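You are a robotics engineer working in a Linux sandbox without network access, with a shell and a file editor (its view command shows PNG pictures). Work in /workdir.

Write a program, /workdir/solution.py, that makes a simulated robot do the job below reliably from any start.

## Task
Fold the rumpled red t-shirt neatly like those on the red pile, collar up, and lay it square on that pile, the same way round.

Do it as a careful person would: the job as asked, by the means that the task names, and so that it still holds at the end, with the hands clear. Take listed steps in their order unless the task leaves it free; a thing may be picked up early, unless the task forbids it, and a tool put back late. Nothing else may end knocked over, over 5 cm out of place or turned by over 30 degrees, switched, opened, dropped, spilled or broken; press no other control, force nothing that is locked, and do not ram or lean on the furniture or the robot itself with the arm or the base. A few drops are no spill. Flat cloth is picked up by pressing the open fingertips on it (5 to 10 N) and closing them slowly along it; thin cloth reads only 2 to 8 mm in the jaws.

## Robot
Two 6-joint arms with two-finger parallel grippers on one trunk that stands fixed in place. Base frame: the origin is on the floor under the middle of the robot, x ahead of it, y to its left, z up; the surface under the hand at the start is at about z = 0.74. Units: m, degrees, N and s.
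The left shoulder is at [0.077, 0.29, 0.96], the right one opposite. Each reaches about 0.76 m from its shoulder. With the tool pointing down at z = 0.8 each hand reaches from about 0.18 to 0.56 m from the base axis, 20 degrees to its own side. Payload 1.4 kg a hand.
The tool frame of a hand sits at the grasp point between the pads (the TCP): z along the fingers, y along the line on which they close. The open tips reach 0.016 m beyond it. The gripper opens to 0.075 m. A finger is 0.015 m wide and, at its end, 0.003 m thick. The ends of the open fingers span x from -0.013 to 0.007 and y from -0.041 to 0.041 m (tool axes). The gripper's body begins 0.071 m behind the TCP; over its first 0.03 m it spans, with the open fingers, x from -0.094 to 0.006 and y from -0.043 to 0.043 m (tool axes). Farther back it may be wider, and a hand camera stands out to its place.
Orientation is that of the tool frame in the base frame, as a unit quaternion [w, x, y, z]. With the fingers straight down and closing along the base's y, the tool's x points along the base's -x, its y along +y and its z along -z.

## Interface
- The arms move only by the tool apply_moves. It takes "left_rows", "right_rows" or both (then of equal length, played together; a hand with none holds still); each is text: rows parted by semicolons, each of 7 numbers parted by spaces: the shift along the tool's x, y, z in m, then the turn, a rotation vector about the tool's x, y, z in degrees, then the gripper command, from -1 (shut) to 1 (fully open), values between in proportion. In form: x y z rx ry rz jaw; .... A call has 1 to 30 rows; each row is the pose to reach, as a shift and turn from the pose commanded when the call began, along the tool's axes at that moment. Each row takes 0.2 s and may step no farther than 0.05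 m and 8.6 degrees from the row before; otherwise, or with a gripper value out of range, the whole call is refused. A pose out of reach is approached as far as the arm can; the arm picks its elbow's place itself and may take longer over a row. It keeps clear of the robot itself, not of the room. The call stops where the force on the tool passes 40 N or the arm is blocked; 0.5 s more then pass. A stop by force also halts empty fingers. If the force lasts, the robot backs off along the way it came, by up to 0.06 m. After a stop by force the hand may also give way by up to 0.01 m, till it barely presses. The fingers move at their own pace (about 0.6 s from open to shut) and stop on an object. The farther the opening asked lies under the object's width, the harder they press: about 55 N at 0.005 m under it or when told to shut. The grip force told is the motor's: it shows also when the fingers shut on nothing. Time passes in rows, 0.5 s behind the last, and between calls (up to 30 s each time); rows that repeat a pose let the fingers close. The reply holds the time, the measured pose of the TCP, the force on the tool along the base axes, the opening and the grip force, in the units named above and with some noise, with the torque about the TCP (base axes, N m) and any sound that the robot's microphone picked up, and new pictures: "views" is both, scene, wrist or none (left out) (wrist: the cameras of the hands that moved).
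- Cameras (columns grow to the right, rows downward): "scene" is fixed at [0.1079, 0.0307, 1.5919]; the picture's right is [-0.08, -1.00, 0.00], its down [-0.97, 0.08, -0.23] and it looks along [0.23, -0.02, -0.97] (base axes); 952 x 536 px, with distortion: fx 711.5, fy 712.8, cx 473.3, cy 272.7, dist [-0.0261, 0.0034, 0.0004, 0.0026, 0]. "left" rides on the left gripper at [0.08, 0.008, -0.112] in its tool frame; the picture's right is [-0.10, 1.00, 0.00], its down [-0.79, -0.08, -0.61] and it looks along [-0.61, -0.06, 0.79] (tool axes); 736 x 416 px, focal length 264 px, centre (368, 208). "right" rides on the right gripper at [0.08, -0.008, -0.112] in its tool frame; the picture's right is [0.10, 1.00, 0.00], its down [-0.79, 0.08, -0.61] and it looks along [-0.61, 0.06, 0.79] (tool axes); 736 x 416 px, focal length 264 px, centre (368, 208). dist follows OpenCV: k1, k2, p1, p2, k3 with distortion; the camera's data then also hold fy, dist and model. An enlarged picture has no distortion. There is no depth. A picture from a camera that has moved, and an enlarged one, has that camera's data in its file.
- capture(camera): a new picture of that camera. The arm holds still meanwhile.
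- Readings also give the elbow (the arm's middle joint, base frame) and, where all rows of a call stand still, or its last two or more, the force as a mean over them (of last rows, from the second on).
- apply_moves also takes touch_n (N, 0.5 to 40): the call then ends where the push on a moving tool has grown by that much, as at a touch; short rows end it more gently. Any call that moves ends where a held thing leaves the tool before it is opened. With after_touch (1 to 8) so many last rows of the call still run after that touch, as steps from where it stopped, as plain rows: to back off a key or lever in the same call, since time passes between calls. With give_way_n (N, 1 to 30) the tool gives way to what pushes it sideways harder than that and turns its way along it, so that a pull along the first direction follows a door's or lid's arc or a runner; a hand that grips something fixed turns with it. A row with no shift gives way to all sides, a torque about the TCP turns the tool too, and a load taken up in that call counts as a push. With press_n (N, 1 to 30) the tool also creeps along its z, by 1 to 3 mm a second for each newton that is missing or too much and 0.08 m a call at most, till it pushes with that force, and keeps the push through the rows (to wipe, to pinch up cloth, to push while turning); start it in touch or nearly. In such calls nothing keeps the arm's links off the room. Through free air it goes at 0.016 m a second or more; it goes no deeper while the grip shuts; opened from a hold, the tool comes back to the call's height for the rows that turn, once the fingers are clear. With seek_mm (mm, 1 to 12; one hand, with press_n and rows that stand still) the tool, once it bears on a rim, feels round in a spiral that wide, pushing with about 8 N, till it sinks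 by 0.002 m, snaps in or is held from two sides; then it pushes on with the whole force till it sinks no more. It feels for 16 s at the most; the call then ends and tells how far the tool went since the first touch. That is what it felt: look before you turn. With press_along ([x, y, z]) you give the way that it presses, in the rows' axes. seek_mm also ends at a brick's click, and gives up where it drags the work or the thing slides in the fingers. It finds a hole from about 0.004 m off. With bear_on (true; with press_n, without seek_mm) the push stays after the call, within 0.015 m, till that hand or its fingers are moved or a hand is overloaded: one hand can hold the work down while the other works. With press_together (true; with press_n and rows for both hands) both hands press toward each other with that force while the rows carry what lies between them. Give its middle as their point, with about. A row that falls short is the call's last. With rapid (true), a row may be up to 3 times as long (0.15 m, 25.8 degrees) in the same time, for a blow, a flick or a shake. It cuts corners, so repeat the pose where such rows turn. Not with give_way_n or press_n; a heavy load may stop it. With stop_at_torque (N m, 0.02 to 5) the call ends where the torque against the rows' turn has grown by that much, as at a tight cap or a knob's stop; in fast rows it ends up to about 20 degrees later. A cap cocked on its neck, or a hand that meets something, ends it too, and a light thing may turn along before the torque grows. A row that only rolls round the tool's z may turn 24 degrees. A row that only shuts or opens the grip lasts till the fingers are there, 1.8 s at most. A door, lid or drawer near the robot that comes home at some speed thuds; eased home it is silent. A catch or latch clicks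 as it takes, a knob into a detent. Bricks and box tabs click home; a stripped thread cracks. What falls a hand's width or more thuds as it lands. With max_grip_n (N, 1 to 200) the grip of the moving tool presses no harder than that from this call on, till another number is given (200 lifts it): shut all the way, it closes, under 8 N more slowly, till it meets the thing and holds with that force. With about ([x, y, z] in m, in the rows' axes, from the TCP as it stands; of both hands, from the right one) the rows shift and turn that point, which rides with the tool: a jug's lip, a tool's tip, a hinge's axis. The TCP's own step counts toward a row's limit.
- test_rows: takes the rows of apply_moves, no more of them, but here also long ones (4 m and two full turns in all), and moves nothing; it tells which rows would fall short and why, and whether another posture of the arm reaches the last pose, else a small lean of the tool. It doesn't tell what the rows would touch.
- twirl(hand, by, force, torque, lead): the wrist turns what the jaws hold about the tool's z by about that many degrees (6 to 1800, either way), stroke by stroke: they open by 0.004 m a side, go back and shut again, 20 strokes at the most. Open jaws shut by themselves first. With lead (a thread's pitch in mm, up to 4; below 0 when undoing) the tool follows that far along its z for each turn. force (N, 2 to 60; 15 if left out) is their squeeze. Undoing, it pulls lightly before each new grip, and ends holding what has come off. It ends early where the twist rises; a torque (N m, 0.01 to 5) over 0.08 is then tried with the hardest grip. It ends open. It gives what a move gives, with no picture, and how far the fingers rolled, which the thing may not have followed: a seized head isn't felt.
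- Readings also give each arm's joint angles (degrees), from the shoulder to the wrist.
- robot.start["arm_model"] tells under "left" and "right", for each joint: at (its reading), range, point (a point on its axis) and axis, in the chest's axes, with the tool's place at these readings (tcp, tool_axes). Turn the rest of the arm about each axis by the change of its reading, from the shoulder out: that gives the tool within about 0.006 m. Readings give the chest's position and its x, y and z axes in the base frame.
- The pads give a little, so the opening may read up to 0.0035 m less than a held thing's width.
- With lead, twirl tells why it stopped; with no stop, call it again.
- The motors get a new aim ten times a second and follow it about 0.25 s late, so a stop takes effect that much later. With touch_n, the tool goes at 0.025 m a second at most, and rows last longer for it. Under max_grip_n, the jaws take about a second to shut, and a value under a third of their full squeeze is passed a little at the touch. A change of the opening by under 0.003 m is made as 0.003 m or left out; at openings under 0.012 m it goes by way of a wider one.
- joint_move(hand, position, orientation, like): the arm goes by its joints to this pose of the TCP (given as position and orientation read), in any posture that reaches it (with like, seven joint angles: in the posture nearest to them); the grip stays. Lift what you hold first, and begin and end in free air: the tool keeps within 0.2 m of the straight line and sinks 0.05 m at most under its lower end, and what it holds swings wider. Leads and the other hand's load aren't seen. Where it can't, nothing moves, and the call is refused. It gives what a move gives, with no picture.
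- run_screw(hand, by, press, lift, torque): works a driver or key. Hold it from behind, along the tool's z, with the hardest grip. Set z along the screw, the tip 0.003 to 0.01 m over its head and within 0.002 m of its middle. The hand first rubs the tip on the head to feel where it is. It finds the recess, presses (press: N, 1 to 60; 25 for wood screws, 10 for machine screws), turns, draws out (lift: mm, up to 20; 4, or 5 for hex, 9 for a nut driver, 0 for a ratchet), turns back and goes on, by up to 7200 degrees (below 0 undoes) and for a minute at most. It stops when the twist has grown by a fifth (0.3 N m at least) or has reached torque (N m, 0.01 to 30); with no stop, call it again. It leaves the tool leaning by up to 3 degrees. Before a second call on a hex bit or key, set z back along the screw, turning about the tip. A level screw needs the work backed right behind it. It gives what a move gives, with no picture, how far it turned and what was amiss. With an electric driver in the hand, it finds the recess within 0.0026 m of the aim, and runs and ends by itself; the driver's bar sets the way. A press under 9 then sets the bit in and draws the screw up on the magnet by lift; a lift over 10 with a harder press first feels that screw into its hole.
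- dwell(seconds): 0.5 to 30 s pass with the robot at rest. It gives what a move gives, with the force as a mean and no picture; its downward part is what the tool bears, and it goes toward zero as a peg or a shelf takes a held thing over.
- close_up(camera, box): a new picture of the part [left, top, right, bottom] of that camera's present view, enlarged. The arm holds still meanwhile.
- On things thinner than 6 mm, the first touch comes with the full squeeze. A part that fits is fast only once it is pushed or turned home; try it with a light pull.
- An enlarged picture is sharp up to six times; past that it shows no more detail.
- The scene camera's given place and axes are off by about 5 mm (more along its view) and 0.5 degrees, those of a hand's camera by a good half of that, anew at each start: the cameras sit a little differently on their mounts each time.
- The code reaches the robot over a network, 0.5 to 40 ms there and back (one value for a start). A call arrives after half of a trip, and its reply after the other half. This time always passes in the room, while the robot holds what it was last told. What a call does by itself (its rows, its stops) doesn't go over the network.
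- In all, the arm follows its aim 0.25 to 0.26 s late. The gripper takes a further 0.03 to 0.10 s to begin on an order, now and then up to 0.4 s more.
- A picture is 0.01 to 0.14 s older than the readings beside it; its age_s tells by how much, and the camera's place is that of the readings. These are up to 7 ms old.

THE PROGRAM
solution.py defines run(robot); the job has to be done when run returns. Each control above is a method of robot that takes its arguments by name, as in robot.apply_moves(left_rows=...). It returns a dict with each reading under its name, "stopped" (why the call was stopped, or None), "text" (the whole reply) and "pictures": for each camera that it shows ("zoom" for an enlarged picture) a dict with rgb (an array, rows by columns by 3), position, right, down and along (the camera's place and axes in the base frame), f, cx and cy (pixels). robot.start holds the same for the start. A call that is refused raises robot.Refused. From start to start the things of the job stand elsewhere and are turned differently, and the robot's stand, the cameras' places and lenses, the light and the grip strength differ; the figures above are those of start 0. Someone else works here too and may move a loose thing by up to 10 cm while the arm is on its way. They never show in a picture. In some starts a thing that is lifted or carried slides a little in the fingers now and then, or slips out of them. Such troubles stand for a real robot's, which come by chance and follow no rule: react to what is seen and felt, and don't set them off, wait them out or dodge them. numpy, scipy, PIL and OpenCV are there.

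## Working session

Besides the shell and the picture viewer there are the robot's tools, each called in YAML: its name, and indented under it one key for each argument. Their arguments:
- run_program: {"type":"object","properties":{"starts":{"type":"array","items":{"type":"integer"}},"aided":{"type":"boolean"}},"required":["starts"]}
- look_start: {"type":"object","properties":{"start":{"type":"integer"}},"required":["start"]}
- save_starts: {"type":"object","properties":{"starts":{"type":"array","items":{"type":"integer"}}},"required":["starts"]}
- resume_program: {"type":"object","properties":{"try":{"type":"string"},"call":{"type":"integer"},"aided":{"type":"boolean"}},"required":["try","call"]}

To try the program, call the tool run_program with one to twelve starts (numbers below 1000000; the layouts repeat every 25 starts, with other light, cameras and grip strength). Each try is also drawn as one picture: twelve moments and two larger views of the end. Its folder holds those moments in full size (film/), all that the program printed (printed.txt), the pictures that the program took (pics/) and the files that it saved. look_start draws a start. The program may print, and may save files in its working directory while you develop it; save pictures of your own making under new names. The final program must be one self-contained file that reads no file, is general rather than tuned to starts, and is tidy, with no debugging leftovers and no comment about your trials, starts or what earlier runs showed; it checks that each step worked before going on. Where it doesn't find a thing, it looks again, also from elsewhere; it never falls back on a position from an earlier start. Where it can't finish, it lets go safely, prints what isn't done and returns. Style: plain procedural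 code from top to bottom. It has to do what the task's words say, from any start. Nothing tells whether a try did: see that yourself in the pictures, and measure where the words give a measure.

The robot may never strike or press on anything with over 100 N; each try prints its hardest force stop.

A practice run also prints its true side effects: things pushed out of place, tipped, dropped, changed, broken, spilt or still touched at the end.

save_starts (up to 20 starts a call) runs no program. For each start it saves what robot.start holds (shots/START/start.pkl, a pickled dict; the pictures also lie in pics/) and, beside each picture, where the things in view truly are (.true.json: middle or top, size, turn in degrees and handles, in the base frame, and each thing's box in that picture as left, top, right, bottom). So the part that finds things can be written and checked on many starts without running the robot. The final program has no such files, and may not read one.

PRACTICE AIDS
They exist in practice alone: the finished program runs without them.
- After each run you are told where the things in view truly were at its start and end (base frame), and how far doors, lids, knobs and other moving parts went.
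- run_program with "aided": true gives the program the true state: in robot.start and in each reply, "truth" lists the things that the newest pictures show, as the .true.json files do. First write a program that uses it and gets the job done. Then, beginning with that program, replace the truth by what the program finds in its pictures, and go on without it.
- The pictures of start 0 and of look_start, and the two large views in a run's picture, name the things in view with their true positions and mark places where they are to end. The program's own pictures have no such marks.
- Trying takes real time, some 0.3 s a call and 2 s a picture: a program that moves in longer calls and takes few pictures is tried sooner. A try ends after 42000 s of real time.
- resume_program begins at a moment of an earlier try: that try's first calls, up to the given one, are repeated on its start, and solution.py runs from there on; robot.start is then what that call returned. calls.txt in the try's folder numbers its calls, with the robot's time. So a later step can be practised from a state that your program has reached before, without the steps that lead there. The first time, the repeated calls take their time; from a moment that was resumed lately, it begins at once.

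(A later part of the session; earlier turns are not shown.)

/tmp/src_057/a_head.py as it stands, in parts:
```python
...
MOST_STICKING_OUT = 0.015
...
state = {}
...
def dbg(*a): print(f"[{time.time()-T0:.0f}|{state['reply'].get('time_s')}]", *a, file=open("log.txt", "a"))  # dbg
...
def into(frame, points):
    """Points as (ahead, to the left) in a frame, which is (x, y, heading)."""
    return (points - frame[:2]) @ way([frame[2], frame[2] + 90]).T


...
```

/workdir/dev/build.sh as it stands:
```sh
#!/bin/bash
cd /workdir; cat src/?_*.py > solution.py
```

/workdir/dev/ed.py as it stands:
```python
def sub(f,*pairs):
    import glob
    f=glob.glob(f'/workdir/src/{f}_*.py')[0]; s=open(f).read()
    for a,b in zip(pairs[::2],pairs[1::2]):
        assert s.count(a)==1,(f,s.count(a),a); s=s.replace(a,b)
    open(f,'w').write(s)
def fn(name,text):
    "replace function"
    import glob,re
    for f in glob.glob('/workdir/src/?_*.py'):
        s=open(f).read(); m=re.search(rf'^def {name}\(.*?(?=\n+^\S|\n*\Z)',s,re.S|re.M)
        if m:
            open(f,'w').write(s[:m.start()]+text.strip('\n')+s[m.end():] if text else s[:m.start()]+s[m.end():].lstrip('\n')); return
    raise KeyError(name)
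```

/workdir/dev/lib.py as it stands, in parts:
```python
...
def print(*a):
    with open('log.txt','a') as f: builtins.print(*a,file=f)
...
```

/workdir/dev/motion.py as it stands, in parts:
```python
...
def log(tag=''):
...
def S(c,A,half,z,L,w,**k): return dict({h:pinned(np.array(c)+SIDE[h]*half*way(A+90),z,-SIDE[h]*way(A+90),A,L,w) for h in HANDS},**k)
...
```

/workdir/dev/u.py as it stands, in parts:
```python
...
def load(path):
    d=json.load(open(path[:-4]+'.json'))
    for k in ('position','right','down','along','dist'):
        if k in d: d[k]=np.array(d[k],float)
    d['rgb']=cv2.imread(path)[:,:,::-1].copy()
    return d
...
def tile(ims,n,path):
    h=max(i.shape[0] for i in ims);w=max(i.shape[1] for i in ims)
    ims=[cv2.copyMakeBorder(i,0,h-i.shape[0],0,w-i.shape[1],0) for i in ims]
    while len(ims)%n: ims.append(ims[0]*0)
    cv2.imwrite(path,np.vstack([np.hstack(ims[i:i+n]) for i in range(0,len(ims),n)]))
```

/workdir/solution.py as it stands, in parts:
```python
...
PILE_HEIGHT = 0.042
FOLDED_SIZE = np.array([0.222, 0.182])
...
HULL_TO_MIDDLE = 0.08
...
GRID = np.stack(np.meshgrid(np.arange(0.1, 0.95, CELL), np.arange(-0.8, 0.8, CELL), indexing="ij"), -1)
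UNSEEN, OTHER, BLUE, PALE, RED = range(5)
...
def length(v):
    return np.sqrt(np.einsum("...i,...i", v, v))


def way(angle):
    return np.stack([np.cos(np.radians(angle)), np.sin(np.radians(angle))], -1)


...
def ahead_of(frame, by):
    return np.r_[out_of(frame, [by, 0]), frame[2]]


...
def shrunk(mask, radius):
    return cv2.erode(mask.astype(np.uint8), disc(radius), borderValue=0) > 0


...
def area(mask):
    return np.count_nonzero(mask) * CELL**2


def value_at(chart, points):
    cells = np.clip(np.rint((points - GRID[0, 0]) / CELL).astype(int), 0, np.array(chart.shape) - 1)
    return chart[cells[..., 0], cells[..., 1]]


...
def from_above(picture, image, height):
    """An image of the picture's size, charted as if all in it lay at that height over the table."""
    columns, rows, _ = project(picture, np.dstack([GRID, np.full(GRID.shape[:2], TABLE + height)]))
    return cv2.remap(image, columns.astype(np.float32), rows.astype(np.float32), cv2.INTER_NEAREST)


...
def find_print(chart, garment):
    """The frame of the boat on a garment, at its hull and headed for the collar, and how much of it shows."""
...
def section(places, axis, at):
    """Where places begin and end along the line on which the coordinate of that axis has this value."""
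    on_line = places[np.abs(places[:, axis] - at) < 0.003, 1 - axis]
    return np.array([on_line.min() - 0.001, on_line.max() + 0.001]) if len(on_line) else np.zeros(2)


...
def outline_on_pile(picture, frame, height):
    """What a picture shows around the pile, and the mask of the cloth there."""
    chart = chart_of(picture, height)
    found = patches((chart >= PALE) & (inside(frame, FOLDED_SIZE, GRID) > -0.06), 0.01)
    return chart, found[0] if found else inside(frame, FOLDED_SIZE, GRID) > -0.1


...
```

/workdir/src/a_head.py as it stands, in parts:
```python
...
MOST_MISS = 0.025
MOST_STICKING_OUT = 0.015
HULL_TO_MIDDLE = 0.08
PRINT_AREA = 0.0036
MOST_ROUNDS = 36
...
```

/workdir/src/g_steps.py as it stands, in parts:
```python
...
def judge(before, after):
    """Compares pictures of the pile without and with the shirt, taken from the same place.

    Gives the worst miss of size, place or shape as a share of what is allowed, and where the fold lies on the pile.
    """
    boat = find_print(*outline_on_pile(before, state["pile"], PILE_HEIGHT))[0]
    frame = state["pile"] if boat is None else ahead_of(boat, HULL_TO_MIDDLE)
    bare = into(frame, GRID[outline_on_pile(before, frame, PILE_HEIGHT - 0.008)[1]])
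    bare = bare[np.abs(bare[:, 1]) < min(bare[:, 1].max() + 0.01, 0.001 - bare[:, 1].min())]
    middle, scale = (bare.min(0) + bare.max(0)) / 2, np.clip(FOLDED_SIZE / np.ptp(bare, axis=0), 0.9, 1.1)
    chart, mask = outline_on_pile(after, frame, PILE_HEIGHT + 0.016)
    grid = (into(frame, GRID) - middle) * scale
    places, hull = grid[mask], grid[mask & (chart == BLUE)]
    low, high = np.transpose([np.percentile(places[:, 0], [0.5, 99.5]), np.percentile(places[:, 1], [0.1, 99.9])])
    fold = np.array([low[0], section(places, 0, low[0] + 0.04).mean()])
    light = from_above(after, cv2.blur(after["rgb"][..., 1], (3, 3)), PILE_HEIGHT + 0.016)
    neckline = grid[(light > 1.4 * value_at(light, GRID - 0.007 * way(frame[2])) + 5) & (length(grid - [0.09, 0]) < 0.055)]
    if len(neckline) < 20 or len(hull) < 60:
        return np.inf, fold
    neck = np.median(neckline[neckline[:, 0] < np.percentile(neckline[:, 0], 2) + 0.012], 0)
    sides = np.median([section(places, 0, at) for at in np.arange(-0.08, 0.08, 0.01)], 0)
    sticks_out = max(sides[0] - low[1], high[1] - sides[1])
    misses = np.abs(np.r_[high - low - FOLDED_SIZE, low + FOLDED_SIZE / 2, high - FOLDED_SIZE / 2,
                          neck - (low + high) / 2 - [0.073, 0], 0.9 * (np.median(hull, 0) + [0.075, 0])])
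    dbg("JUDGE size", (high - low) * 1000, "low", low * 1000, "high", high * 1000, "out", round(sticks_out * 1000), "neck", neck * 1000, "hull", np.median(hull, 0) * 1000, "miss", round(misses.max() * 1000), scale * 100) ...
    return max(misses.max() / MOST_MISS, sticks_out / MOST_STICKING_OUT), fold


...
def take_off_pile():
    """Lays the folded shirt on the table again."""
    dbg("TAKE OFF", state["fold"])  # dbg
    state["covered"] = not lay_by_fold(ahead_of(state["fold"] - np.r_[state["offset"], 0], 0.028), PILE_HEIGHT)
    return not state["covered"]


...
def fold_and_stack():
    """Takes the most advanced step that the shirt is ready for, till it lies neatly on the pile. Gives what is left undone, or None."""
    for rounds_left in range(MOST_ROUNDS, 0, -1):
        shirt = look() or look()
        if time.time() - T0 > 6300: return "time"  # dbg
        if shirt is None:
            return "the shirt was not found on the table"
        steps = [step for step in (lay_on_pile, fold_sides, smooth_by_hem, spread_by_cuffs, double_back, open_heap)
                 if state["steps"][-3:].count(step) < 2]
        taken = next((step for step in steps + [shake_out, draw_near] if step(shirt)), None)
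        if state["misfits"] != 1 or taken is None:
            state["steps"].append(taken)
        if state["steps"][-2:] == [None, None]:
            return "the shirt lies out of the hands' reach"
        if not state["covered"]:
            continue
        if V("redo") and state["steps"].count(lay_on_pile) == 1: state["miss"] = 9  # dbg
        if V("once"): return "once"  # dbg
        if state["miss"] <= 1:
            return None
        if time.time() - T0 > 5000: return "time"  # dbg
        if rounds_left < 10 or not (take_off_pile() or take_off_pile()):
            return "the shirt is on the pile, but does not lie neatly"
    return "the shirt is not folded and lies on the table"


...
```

View /workdir/pics/a.png

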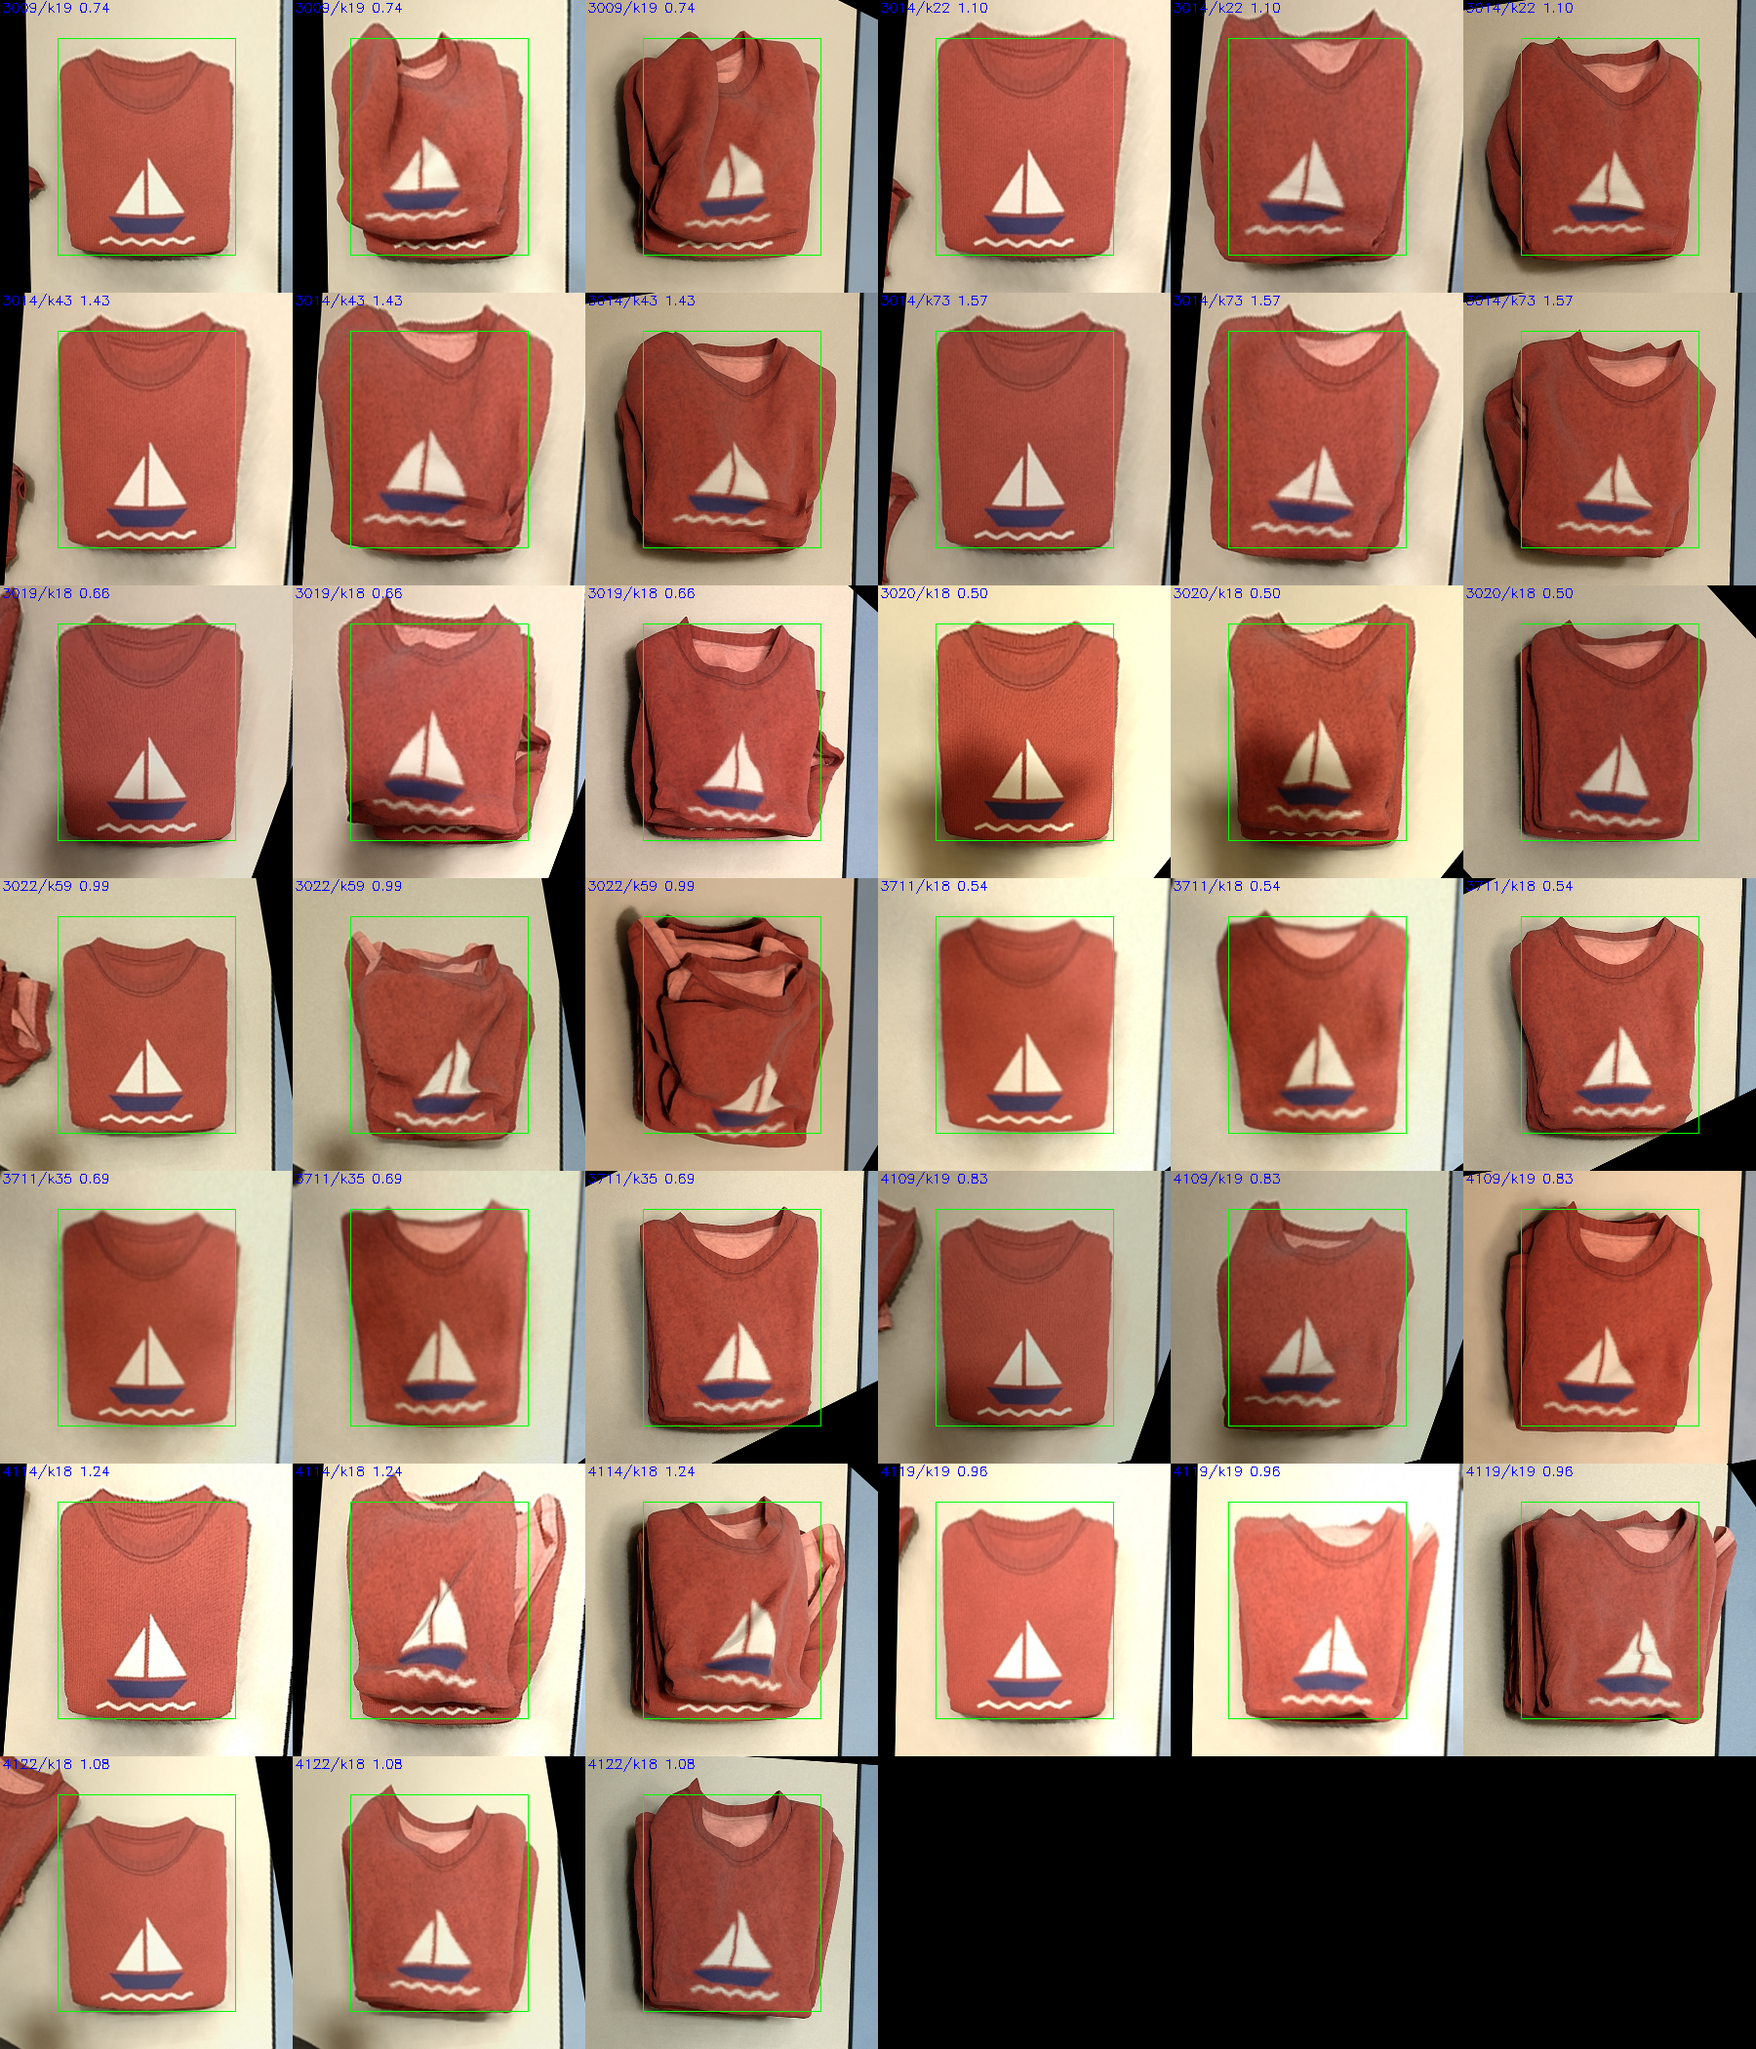

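```bash
cd /workdir && cat > /tmp/zs.py <<'E'
import sys,glob,pickle; sys.path.insert(0,'/workdir'); sys.path.insert(0,'/workdir/dev')
import numpy as np, cv2, solution as S, u, lv
S.dbg=lambda *a:0
T=[]
for f in sorted(glob.glob('/workdir/runs/04[4-9]_*/k*_final.pkl')+glob.glob('/workdir/runs/05[1-6]_*/k*_final.pkl')):
    d=pickle.load(open(f,'rb')); S.state.clear(); S.state.update(d['state']); name=f.split('runs/')[1].replace('_start',':')[1:12]
    if not d.get('zoom') or 'before' not in d: continue
    m=S.judge(d['before'],d['after'])[0]
    im=lv.top(d['zoom'],S.state['pile'],.055,240,.00125); cv2.rectangle(im,(120-73,120-89),(120+73,120+89),(0,255,0),1); cv2.putText(im,f'{name} {m:.2f}',(2,12),0,0.45,(255,0,0),1); T.append(im)
u.tile(T,7,'/workdir/pics/a.png'); print(len(T))
E
python3 /tmp/zs.py
```

```text
34
```

View /workdir/pics/a.png

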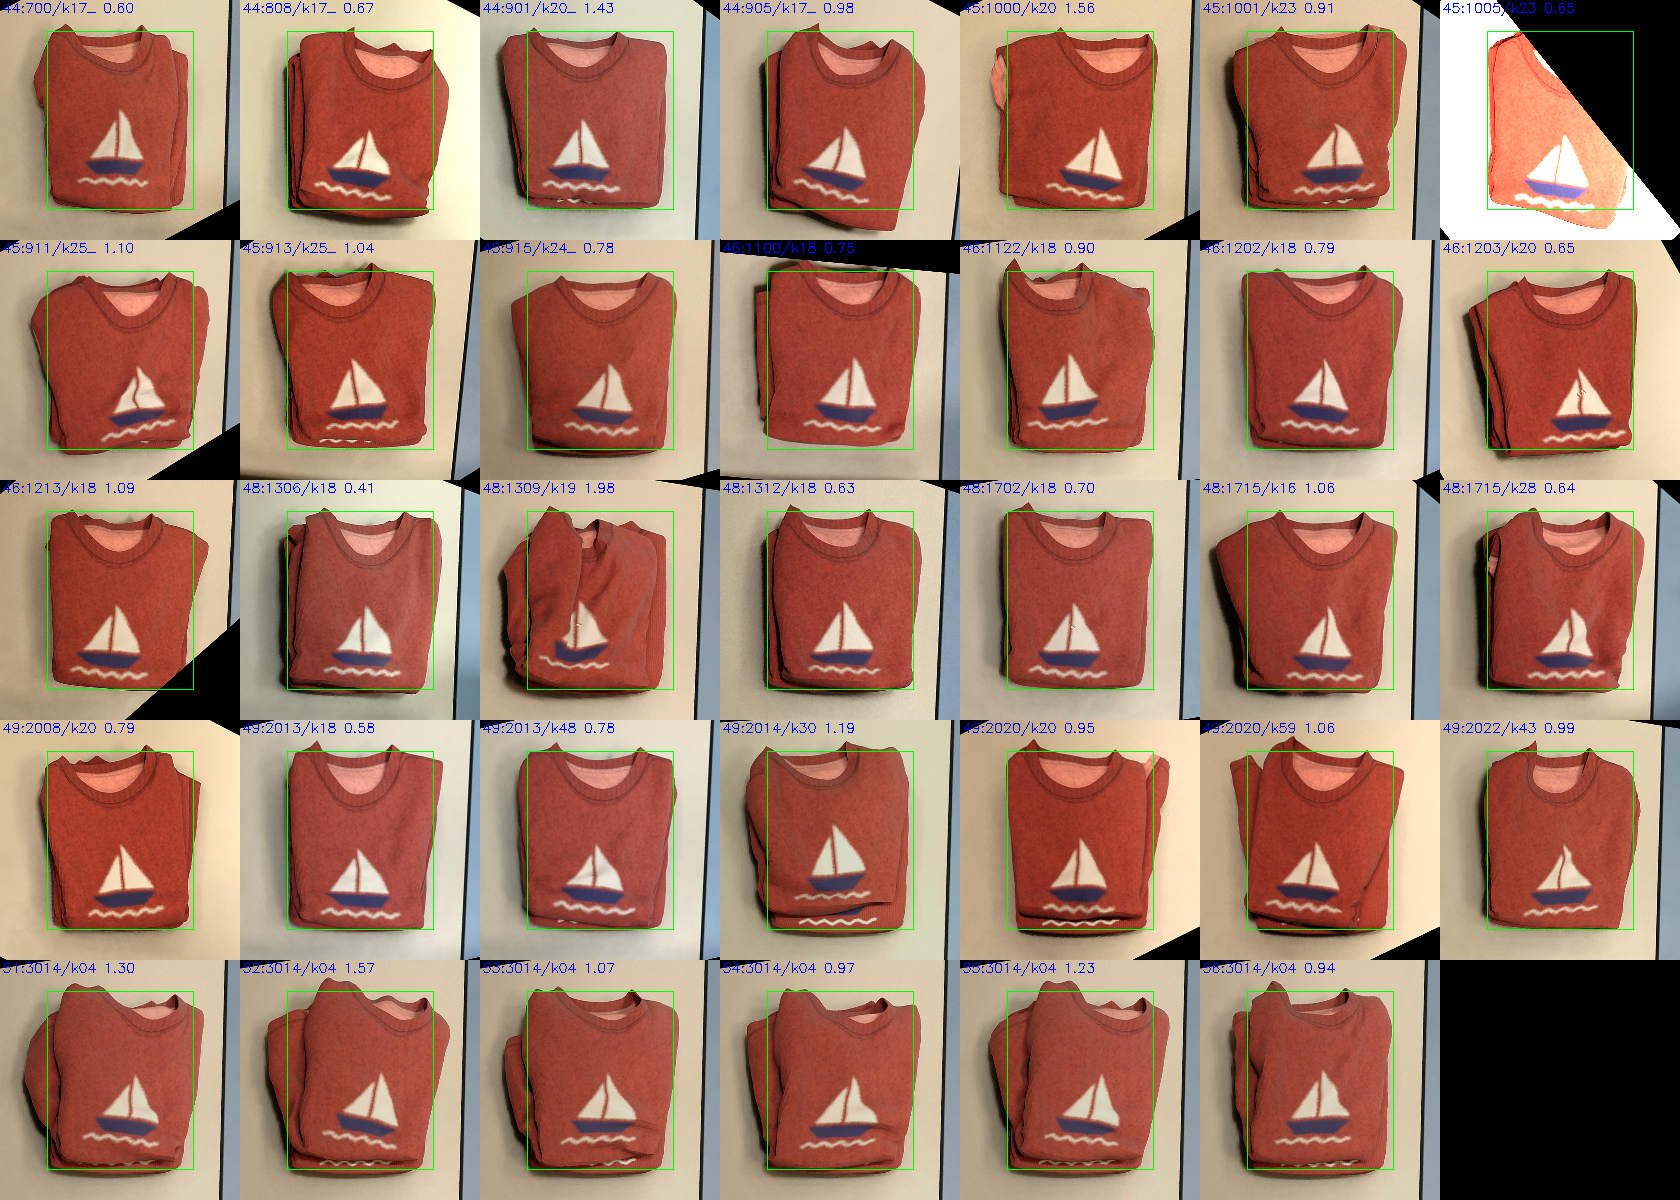

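```bash
cd /workdir && python3 dev/jz.py 6 044_start901 044_start905 045_start1000 045_start913 046_start1213 048_start1715 049_start2013 049_start2020 049_start2008 | dev/f; python3 - <<'E'
import sys,glob,pickle; sys.path.insert(0,'/workdir')
import numpy as np, solution as S
for f in sorted(glob.glob('/workdir/runs/04[89]_*/k*_final.pkl')+glob.glob('/workdir/runs/057_*/k*_final.pkl')):
    d=pickle.load(open(f,'rb')); p=d['state']['pile']
    print(f.split('start')[1][:8],np.round(S.into(p,d['before']['position'][:2]),2),round(d['before']['position'][2]-.74,2),end=' | ')
E
```

```text
901/k20_ [210 212] low [-107 -85] high [103 127] out 12 neck [71 33] hull [-71 38] miss 36 [100 100]
905/k17_ [247 188] low [-130 -95] high [117 93] out 4 neck [68 10] hull [-68 14] miss 25 [99 99]
1000/k20 [213 200] low [-111 -87] high [102 113] out 10 neck [59 -26] hull [-80 -5] miss 39 [101 100]
913/k25_ [223 194] low [-117 -91] high [106 103] out 5 neck [87 32] hull [-53 8] miss 26 [102 102]
1213/k18 [215 197] low [-115 -99] high [100 98] out 16 neck [78 13] hull [-67 24] miss 21 [102 100]
1715/k16 [215 203] low [-115 -85] high [100 117] out 5 neck [65 3] hull [-80 10] miss 26 [100 100]
1715/k28 [227 192] low [-117 -93] high [111 99] out 10 neck [67 -7] hull [-75 4] miss 10 [100 100]
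2013/k18 [236 194] low [-116 -94] high [120 100] out 9 neck [69 10] hull [-70 11] miss 14 [103 103]
2013/k48 [226 196] low [-115 -89] high [110 108] out 6 neck [79 9] hull [-62 22] miss 19 [103 103]
2020/k20 [232 199] low [-115 -105] high [117 95] out 14 neck [74 13] hull [-68 8] miss 18 [95 95]
2020/k59 [240 207] low [-115 -97] high [125 110] out 16 neck [70 2] hull [-65 26] miss 25 [96 95]
2008/k20 [230 199] low [-116 -97] high [114 103] out 5 neck [71 23] hull [-69 6] miss 20 [103 103]
1306/k18 [-0.07  0.  ] 0.42 | 1309/k19 [-0.21  0.  ] 0.38 | 1312/k18 [-0.07 -0.  ] 0.42 | 1702/k18 [-0.21 -0.  ] 0.38 | 1715/k16 [-0.14  0.  ] 0.4 | 1715/k28 [-0.21 -0.  ] 0.38 | 2008/k20 [-0.21  0.  ] 0.38 | 2013/k18 [-0.21  0.  ] 0.38 | 2013/k48 [-0.21 -0.  ] 0.38 | 2014/k30 [-0.21 -0.  ] 0.38 | 2020/k20 [-0.21 -0.  ] 0.38 | 2020/k59 [-0.21 -0.  ] 0.38 | 2022/k43 [-0.21  0.  ] 0.38 | 4109/k19 [-0.21  0.  ] 0.38 | 4114/k18 [-0.21  0.  ] 0.38 | 4119/k19 [-0.21 -0.  ] 0.38 | 4122/k18 [-0.21  0.  ] 0.38 | 4134/k46 [-0.21  0.  ] 0.38 | 4147/k56 [-0.21 -0.  ] 0.38 | 
```

View /workdir/pics/a.png

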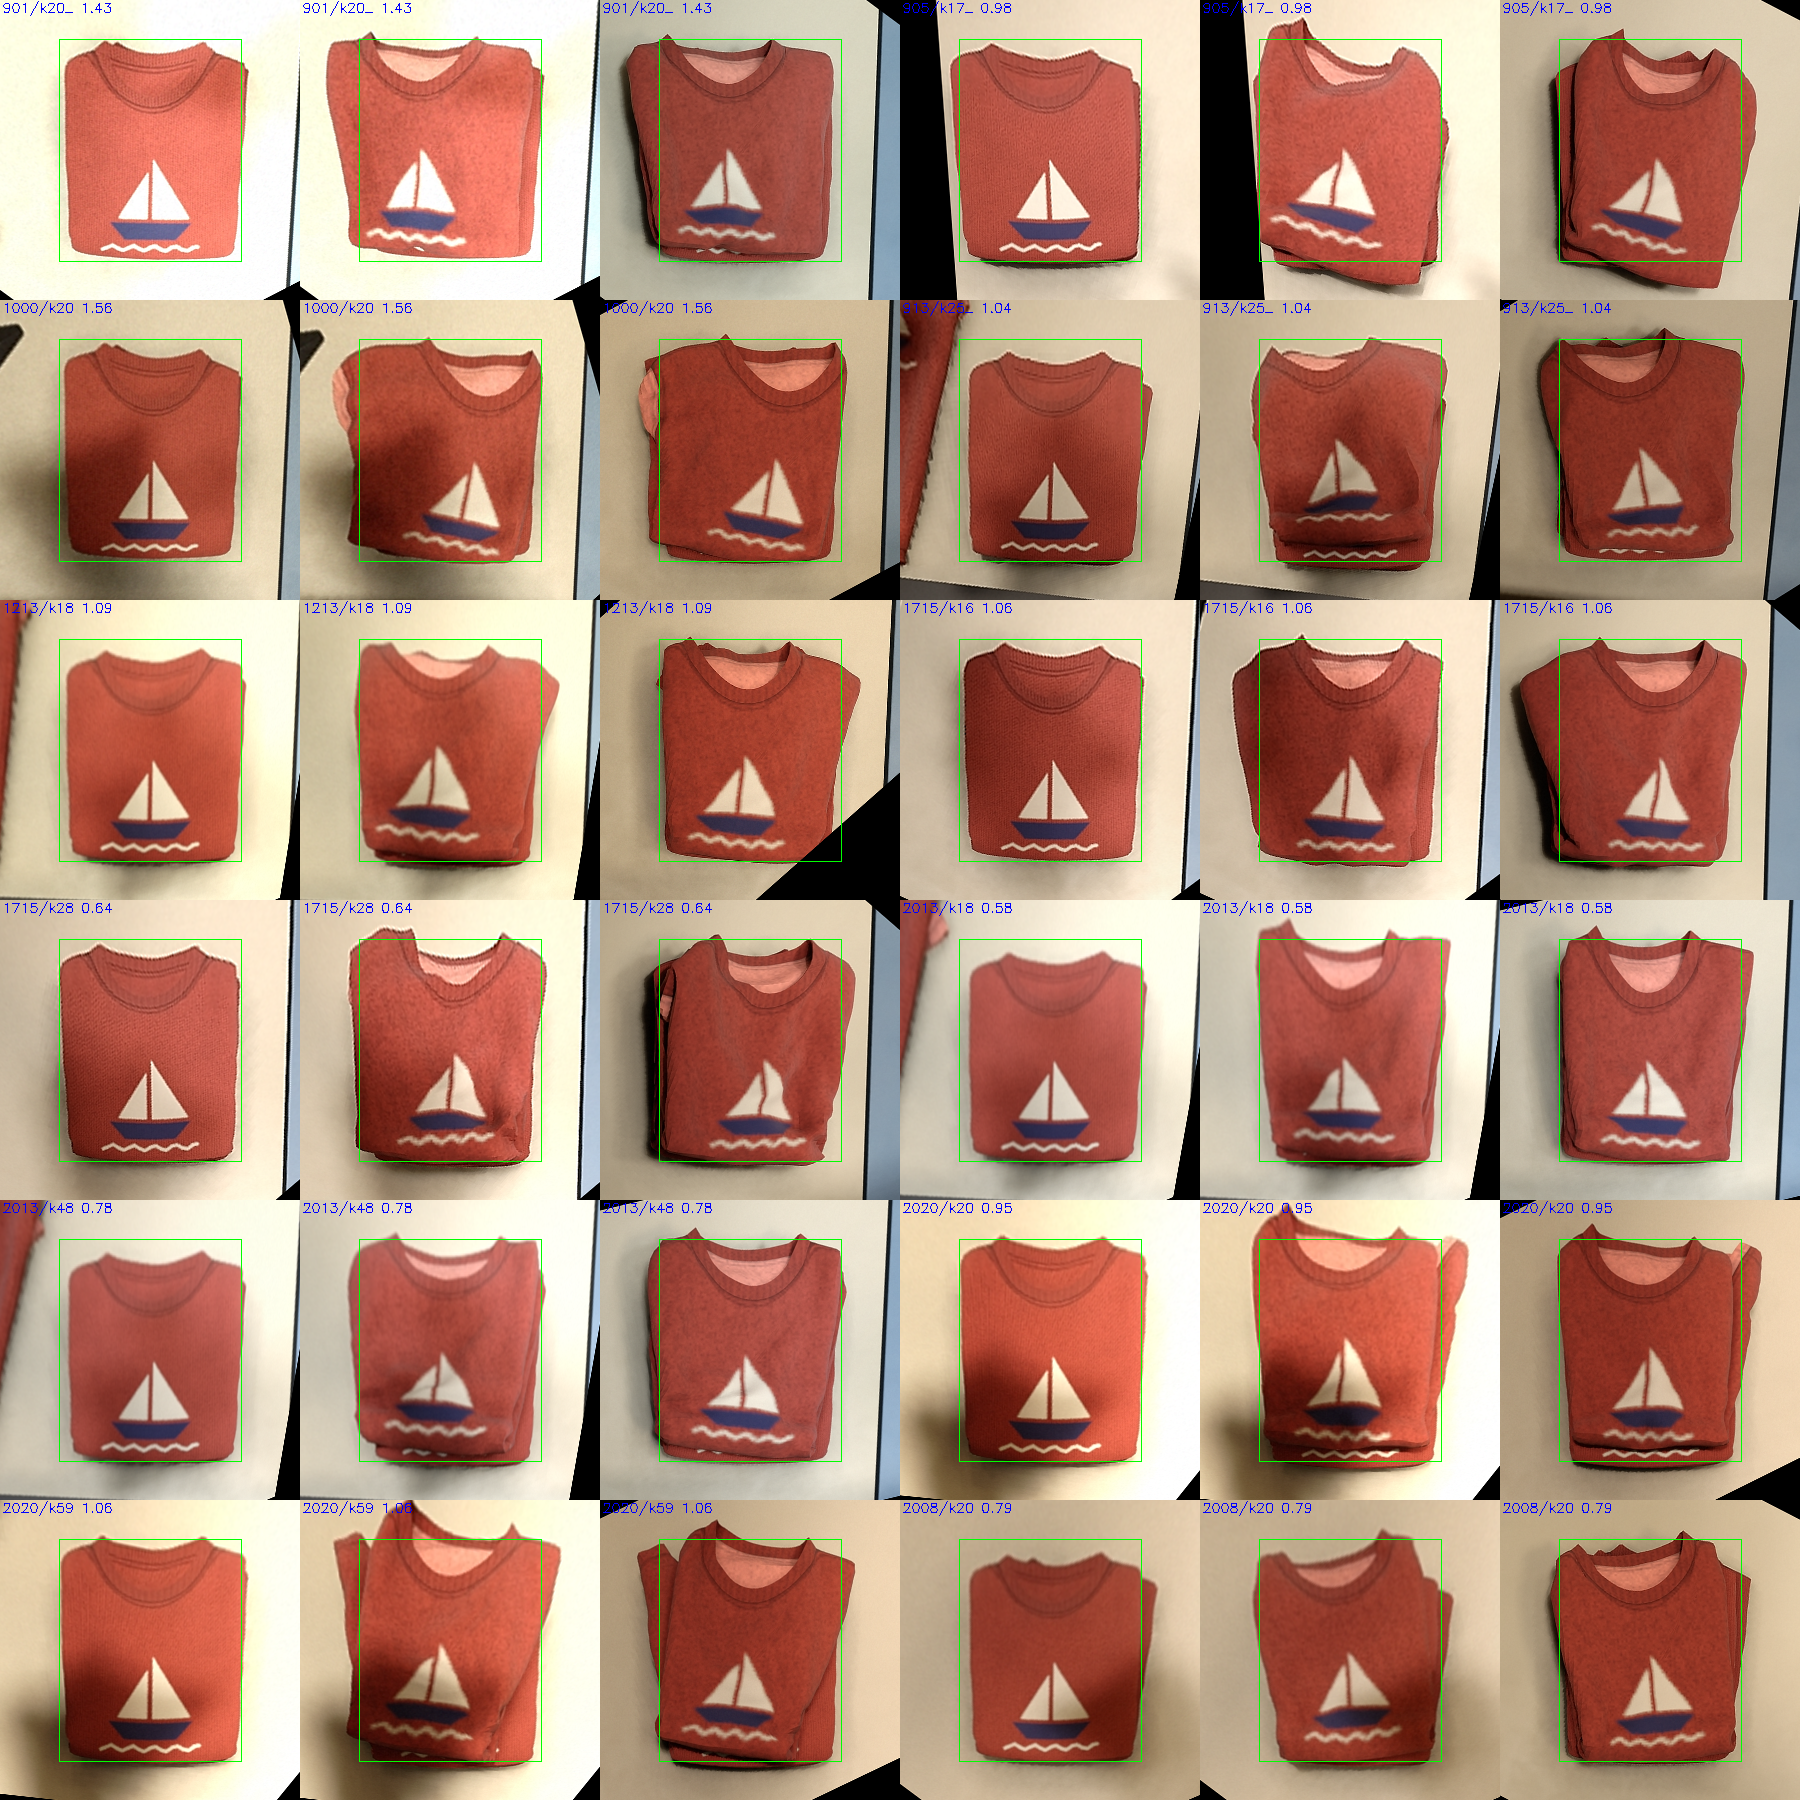

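```bash
cd /workdir && cat > /tmp/j2.py <<'E'
import sys,glob,pickle; sys.path.insert(0,'/workdir')
import numpy as np, cv2, solution as S
from solution import *
S.dbg=lambda *a:0
def metrics(before,after):
    boat = find_print(*outline_on_pile(before, state["pile"], PILE_HEIGHT))[0]
    frame = state["pile"] if boat is None else ahead_of(boat, HULL_TO_MIDDLE)
    bare = into(frame, GRID[outline_on_pile(before, frame, PILE_HEIGHT - 0.008)[1]])
    bare = bare[np.abs(bare[:, 1]) < min(bare[:, 1].max() + 0.01, 0.001 - bare[:, 1].min())]
    middle, scale = (bare.min(0) + bare.max(0)) / 2, np.clip(FOLDED_SIZE / np.ptp(bare, axis=0), 0.9, 1.1)
    chart, mask = outline_on_pile(after, frame, PILE_HEIGHT + 0.016)
    grid = (into(frame, GRID) - middle) * scale
    places, hull = grid[mask], grid[mask & (chart == BLUE)]
    light = from_above(after, cv2.blur(after["rgb"][..., 1], (3, 3)), PILE_HEIGHT + 0.016)
    neckline = grid[(light > 1.4 * value_at(light, GRID - 0.007 * way(frame[2])) + 5) & (length(grid - [0.09, 0]) < 0.055)]
    opening=grid[shrunk(mask,2)&(light>1.35*np.median(light[mask])+5)&(grid[...,0]>0.03)&(np.abs(grid[...,1])<0.07)]
    red=np.log(from_above(after, cv2.GaussianBlur(after["rgb"][..., 0].astype(np.float32), (0,0),1.5), PILE_HEIGHT + 0.016)+10)
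    red=cv2.GaussianBlur(red,(0,0),1); g=length(np.stack(np.gradient(red),-1))
    chest=shrunk(mask&(chart==RED),3)&(np.abs(grid[...,1])<0.06)&(np.abs(grid[...,0]-0.0)<0.045)
    stray=area(shrunk(mask&(chart==PALE),1)&(np.abs(grid[...,1])>0.07))
    sides=np.array([section(places, 0, at) for at in np.arange(-0.09, 0.09, 0.005)])*[-1,1]
    ext=np.percentile(places[:,1],[0.1,99.9])*[-1,1]
    return dict(neck=np.ptp(np.percentile(opening[:,1],[2,98]))*1000 if len(opening) else 0,crease=np.percentile(g[chest],97)*100 if chest.any() else 0,stray=stray*1e6,
       out50=(ext-np.percentile(sides,50,0)).max()*1000,out25=(ext-np.percentile(sides,25,0)).max()*1000,print=find_print(chart,mask)[1]*scale.prod()*100,sc0=scale[0]*100)
for f in sorted(glob.glob('/workdir/runs/04[4-9]_*/k*_final.pkl')+glob.glob('/workdir/runs/05*/k*_final.pkl')):
    d=pickle.load(open(f,'rb')); S.state.clear(); S.state.update(d['state']); name=f.split('runs/')[1].replace('_start',':')[1:11]
    if 'before' not in d: continue
    print(name,f"{S.judge(d['before'],d['after'])[0]:.2f}",*[f'{k} {v:.{k=="crease":d}f}' for k,v in metrics(d['before'],d['after']).items()])
E
python3 /tmp/j2.py
```

```text
44:700/k17 0.60 neck 59 crease 2.4 stray 20 out50 8 out25 11 print 93 sc0 102
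44:808/k17 0.67 neck 72 crease 3.7 stray 40 out50 10 out25 16 print 102 sc0 107
44:901/k20 1.43 neck 64 crease 1.7 stray 52 out50 11 out25 19 print 105 sc0 100
44:905/k17 0.98 neck 65 crease 1.3 stray 16 out50 4 out25 7 print 102 sc0 99
45:1000/k2 1.56 neck 67 crease 3.5 stray 256 out50 10 out25 13 print 90 sc0 101
45:1001/k2 0.91 neck 76 crease 2.8 stray 48 out50 11 out25 24 print 101 sc0 99
45:1005/k2 0.65 neck 66 crease 2.3 stray 4 out50 7 out25 15 print 102 sc0 100
45:911/k25 1.10 neck 39 crease 1.9 stray 40 out50 7 out25 20 print 84 sc0 100
45:913/k25 1.04 neck 132 crease 3.4 stray 1552 out50 6 out25 12 print 80 sc0 102
45:915/k24 0.78 neck 101 crease 2.5 stray 732 out50 13 out25 17 print 83 sc0 99
46:1100/k1 0.75 neck 63 crease 2.7 stray 0 out50 5 out25 13 print 95 sc0 102
46:1122/k1 0.90 neck 59 crease 2.1 stray 120 out50 7 out25 16 print 110 sc0 109
46:1202/k1 0.79 neck 86 crease 2.7 stray 536 out50 12 out25 15 print 91 sc0 99
46:1203/k2 0.65 neck 74 crease 1.5 stray 220 out50 9 out25 20 print 92 sc0 98
46:1213/k1 1.09 neck 112 crease 2.3 stray 260 out50 16 out25 21 print 99 sc0 102
48:1306/k1 0.41 neck 65 crease 2.3 stray 36 out50 6 out25 12 print 96 sc0 101
48:1309/k1 1.98 neck 10 crease 7.5 stray 40 out50 1 out25 3 print 90 sc0 102
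48:1312/k1 0.63 neck 75 crease 3.3 stray 0 out50 2 out25 6 print 99 sc0 100
48:1702/k1 0.70 neck 101 crease 2.0 stray 128 out50 2 out25 6 print 98 sc0 101
48:1715/k1 1.06 neck 100 crease 4.0 stray 472 out50 6 out25 14 print 90 sc0 100
48:1715/k2 0.64 neck 65 crease 2.6 stray 612 out50 10 out25 12 print 83 sc0 100
49:2008/k2 0.79 neck 71 crease 2.7 stray 388 out50 8 out25 15 print 89 sc0 103
49:2013/k1 0.58 neck 70 crease 3.0 stray 3372 out50 7 out25 13 print 95 sc0 103
49:2013/k4 0.78 neck 78 crease 3.0 stray 3500 out50 6 out25 8 print 95 sc0 103
49:2014/k3 1.19 neck 55 crease 1.3 stray 2116 out50 4 out25 11 print 123 sc0 91
49:2020/k2 0.95 neck 77 crease 4.3 stray 2540 out50 13 out25 23 print 92 sc0 95
49:2020/k5 1.06 neck 68 crease 4.3 stray 2436 out50 15 out25 18 print 83 sc0 96
49:2022/k4 0.99 neck 57 crease 1.6 stray 464 out50 4 out25 9 print 92 sc0 109
50:3009/k1 0.74 neck 39 crease 8.0 stray 860 out50 4 out25 6 print 109 sc0 103
50:3014/k2 1.10 neck 54 crease 1.7 stray 804 out50 7 out25 13 print 89 sc0 90
50:3014/k4 1.43 neck 64 crease 1.9 stray 1128 out50 7 out25 19 print 99 sc0 90
50:3014/k7 1.57 neck 72 crease 2.0 stray 1316 out50 19 out25 28 print 84 sc0 90
50:3019/k1 0.66 neck 67 crease 1.4 stray 1504 out50 10 out25 11 print 98 sc0 92
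50:3020/k1 0.50 neck 48 crease 3.6 stray 652 out50 7 out25 10 print 98 sc0 96
50:3022/k5 0.99 neck 109 crease 2.3 stray 1844 out50 11 out25 17 print 90 sc0 108
50:3711/k1 0.54 neck 107 crease 1.9 stray 1916 out50 8 out25 18 print 99 sc0 100
50:3711/k3 0.69 neck 107 crease 2.3 stray 1796 out50 10 out25 16 print 97 sc0 100
51:3014/k0 1.30 neck 32 crease 1.4 stray 1592 out50 10 out25 21 print 98 sc0 90
52:3014/k0 1.57 neck 34 crease 1.3 stray 1184 out50 16 out25 30 print 106 sc0 90
53:3014/k0 1.07 neck 21 crease 1.3 stray 1520 out50 9 out25 16 print 99 sc0 90
54:3014/k0 0.97 neck 24 crease 1.4 stray 1768 out50 10 out25 18 print 94 sc0 90
55:3014/k0 1.23 neck 28 crease 1.4 stray 1248 out50 12 out25 24 print 96 sc0 90
56:3014/k0 0.94 neck 0 crease 1.6 stray 1716 out50 2 out25 6 print 105 sc0 90
57:4109/k1 0.83 neck 60 crease 1.7 stray 1880 out50 8 out25 14 print 91 sc0 102
57:4114/k1 1.24 neck 91 crease 1.9 stray 3104 out50 8 out25 17 print 95 sc0 90
57:4119/k1 0.96 neck 0 crease 1.5 stray 740 out50 10 out25 20 print 95 sc0 99
57:4122/k1 1.08 neck 67 crease 2.5 stray 1000 out50 6 out25 12 print 88 sc0 93
57:4134/k4 1.80 neck 42 crease 5.5 stray 692 out50 7 out25 20 print 74 sc0 103
57:4147/k5 2.18 neck 10 crease 6.9 stray 6064 out50 29 out25 61 print 72 sc0 90
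```

```bash
cd /workdir && for r in runs/048_* runs/049_* runs/050_start3020 runs/050_start3711 runs/057_start41[012]*; do echo -n "${r:14} "; grep -E "marks|JUDGE" $r/log.txt | python3 -c "
import sys,re
for l in sys.stdin:
    if 'marks' in l:
        n=[float(x) for x in re.findall(r'-?\d+\.\d*(?:e-?\d+)?',l.split('marks')[1].replace('float64',''))]
        print([round(1000*(n[i]-n[i+2])) for i in (0,1)] if len(n)==4 else None,end=' ')
    else: print('=>',re.search(r'miss (\d+)',l).group(1),end=' | ')
print()"; done
```

```text
1306 [-7, -7] => 12 | 
1309 [-7, -20] [7, -2] => 42 | 
1312 [0, -2] => 17 | 
1322 
1702 [1, 7] => 24 | 
1715 [0, -19] [1, 0] => 30 | [0, -14] [0, -8] => 18 | 
2008 [-2, 5] => 21 | 
2013 [-1, -3] => 25 | [2, -16] [1, 3] => 17 | 
2014 [10, 8] => 31 | 
2019 
2020 [3, 3] => 25 | [1, -27] [2, 3] => 31 | 
2022 [-2, 3] => 38 | 
3020 [11, -6] => 12 | 
3711 [6, -1] => 11 | [2, 0] => 10 | 
4109 [-4, -14] [1, -3] => 21 | 
4114 [11, 10] => 31 | 
4119 [15, 6] None => 24 | 
4122 [2, -1] => 27 | 
```

```bash
cd /workdir && python3 - <<'E'
import sys; sys.path.insert(0,'/workdir/dev')
from ed import *
sub('g','''    if len(neckline) < 20 or len(hull) < 60:
''','''    chest = shrunk(mask & (chart >= PALE), 4) & (np.abs(grid) < [0.04, 0.06]).all(-1)
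    if len(neckline) < 20 or len(hull) < 60 or not chest.any():
''','''    dbg("JUDGE size"''','''    shade = cv2.blur(np.log(from_above(after, cv2.blur(after["rgb"][..., 0], (5, 5)), PILE_HEIGHT + 0.016) + 10.0), (3, 3))
    crease = np.percentile(length(np.dstack(np.gradient(shade)))[chest], 97)
    dbg("JUDGE crease", round(crease * 1000), "size"''','sticks_out / MOST_STICKING_OUT), fold','sticks_out / MOST_STICKING_OUT, crease / MOST_CREASE), fold',
'worst miss of size, place or shape as','worst miss of size, place, shape or smoothness as',
'''        if state["miss"] <= 1:
''','''        if state["miss"] <= min(0.8 + 0.05 * state["steps"].count(lay_on_pile), 1):
''','''        if rounds_left < 10 or not (take_off_pile() or take_off_pile()):
            return "the shirt is on the pile, but does not lie neatly"
''','''        if rounds_left < 10 or not (take_off_pile() or take_off_pile()):
            return "the shirt is on the pile, but does not lie neatly" if state["miss"] > 1 else None
''')
sub('a','MOST_STICKING_OUT = 0.015\n','MOST_STICKING_OUT = 0.015\nMOST_CREASE = 0.06\n')
E
dev/build.sh; python3 - <<'E'
import sys,glob,pickle; sys.path.insert(0,'/workdir')
import numpy as np, solution as S
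for f in sorted(glob.glob('/workdir/runs/04[4-9]_*/k*_final.pkl')+glob.glob('/workdir/runs/05[07]*/k*_final.pkl')):
    d=pickle.load(open(f,'rb')); S.state.clear(); S.state.update(d['state'])
    S.dbg=lambda *a: print(f.split('start')[1][:8],a[1],end=' | ')
    if 'before' in d: S.judge(d['before'],d['after'])
E
```

```text
700/k17_ 25 | 808/k17_ 39 | 901/k20_ 17 | 905/k17_ 15 | 1000/k20 37 | 1001/k23 27 | 1005/k23 22 | 911/k25_ 19 | 913/k25_ 35 | 915/k24_ 25 | 1100/k18 27 | 1122/k18 23 | 1202/k18 29 | 1203/k20 16 | 1213/k18 24 | 1306/k18 23 | 1309/k19 84 | 1312/k18 34 | 1702/k18 21 | 1715/k16 42 | 1715/k28 25 | 2008/k20 27 | 2013/k18 30 | 2013/k48 30 | 2014/k30 14 | 2020/k20 43 | 2020/k59 35 | 2022/k43 17 | 3009/k19 80 | 3014/k22 17 | 3014/k43 19 | 3014/k73 20 | 3019/k18 14 | 3020/k18 37 | 3022/k59 41 | 3711/k18 18 | 3711/k35 23 | 4109/k19 19 | 4114/k18 22 | 4119/k19 14 | 4122/k18 36 | 4134/k46 51 | 4147/k56 78 | 
```

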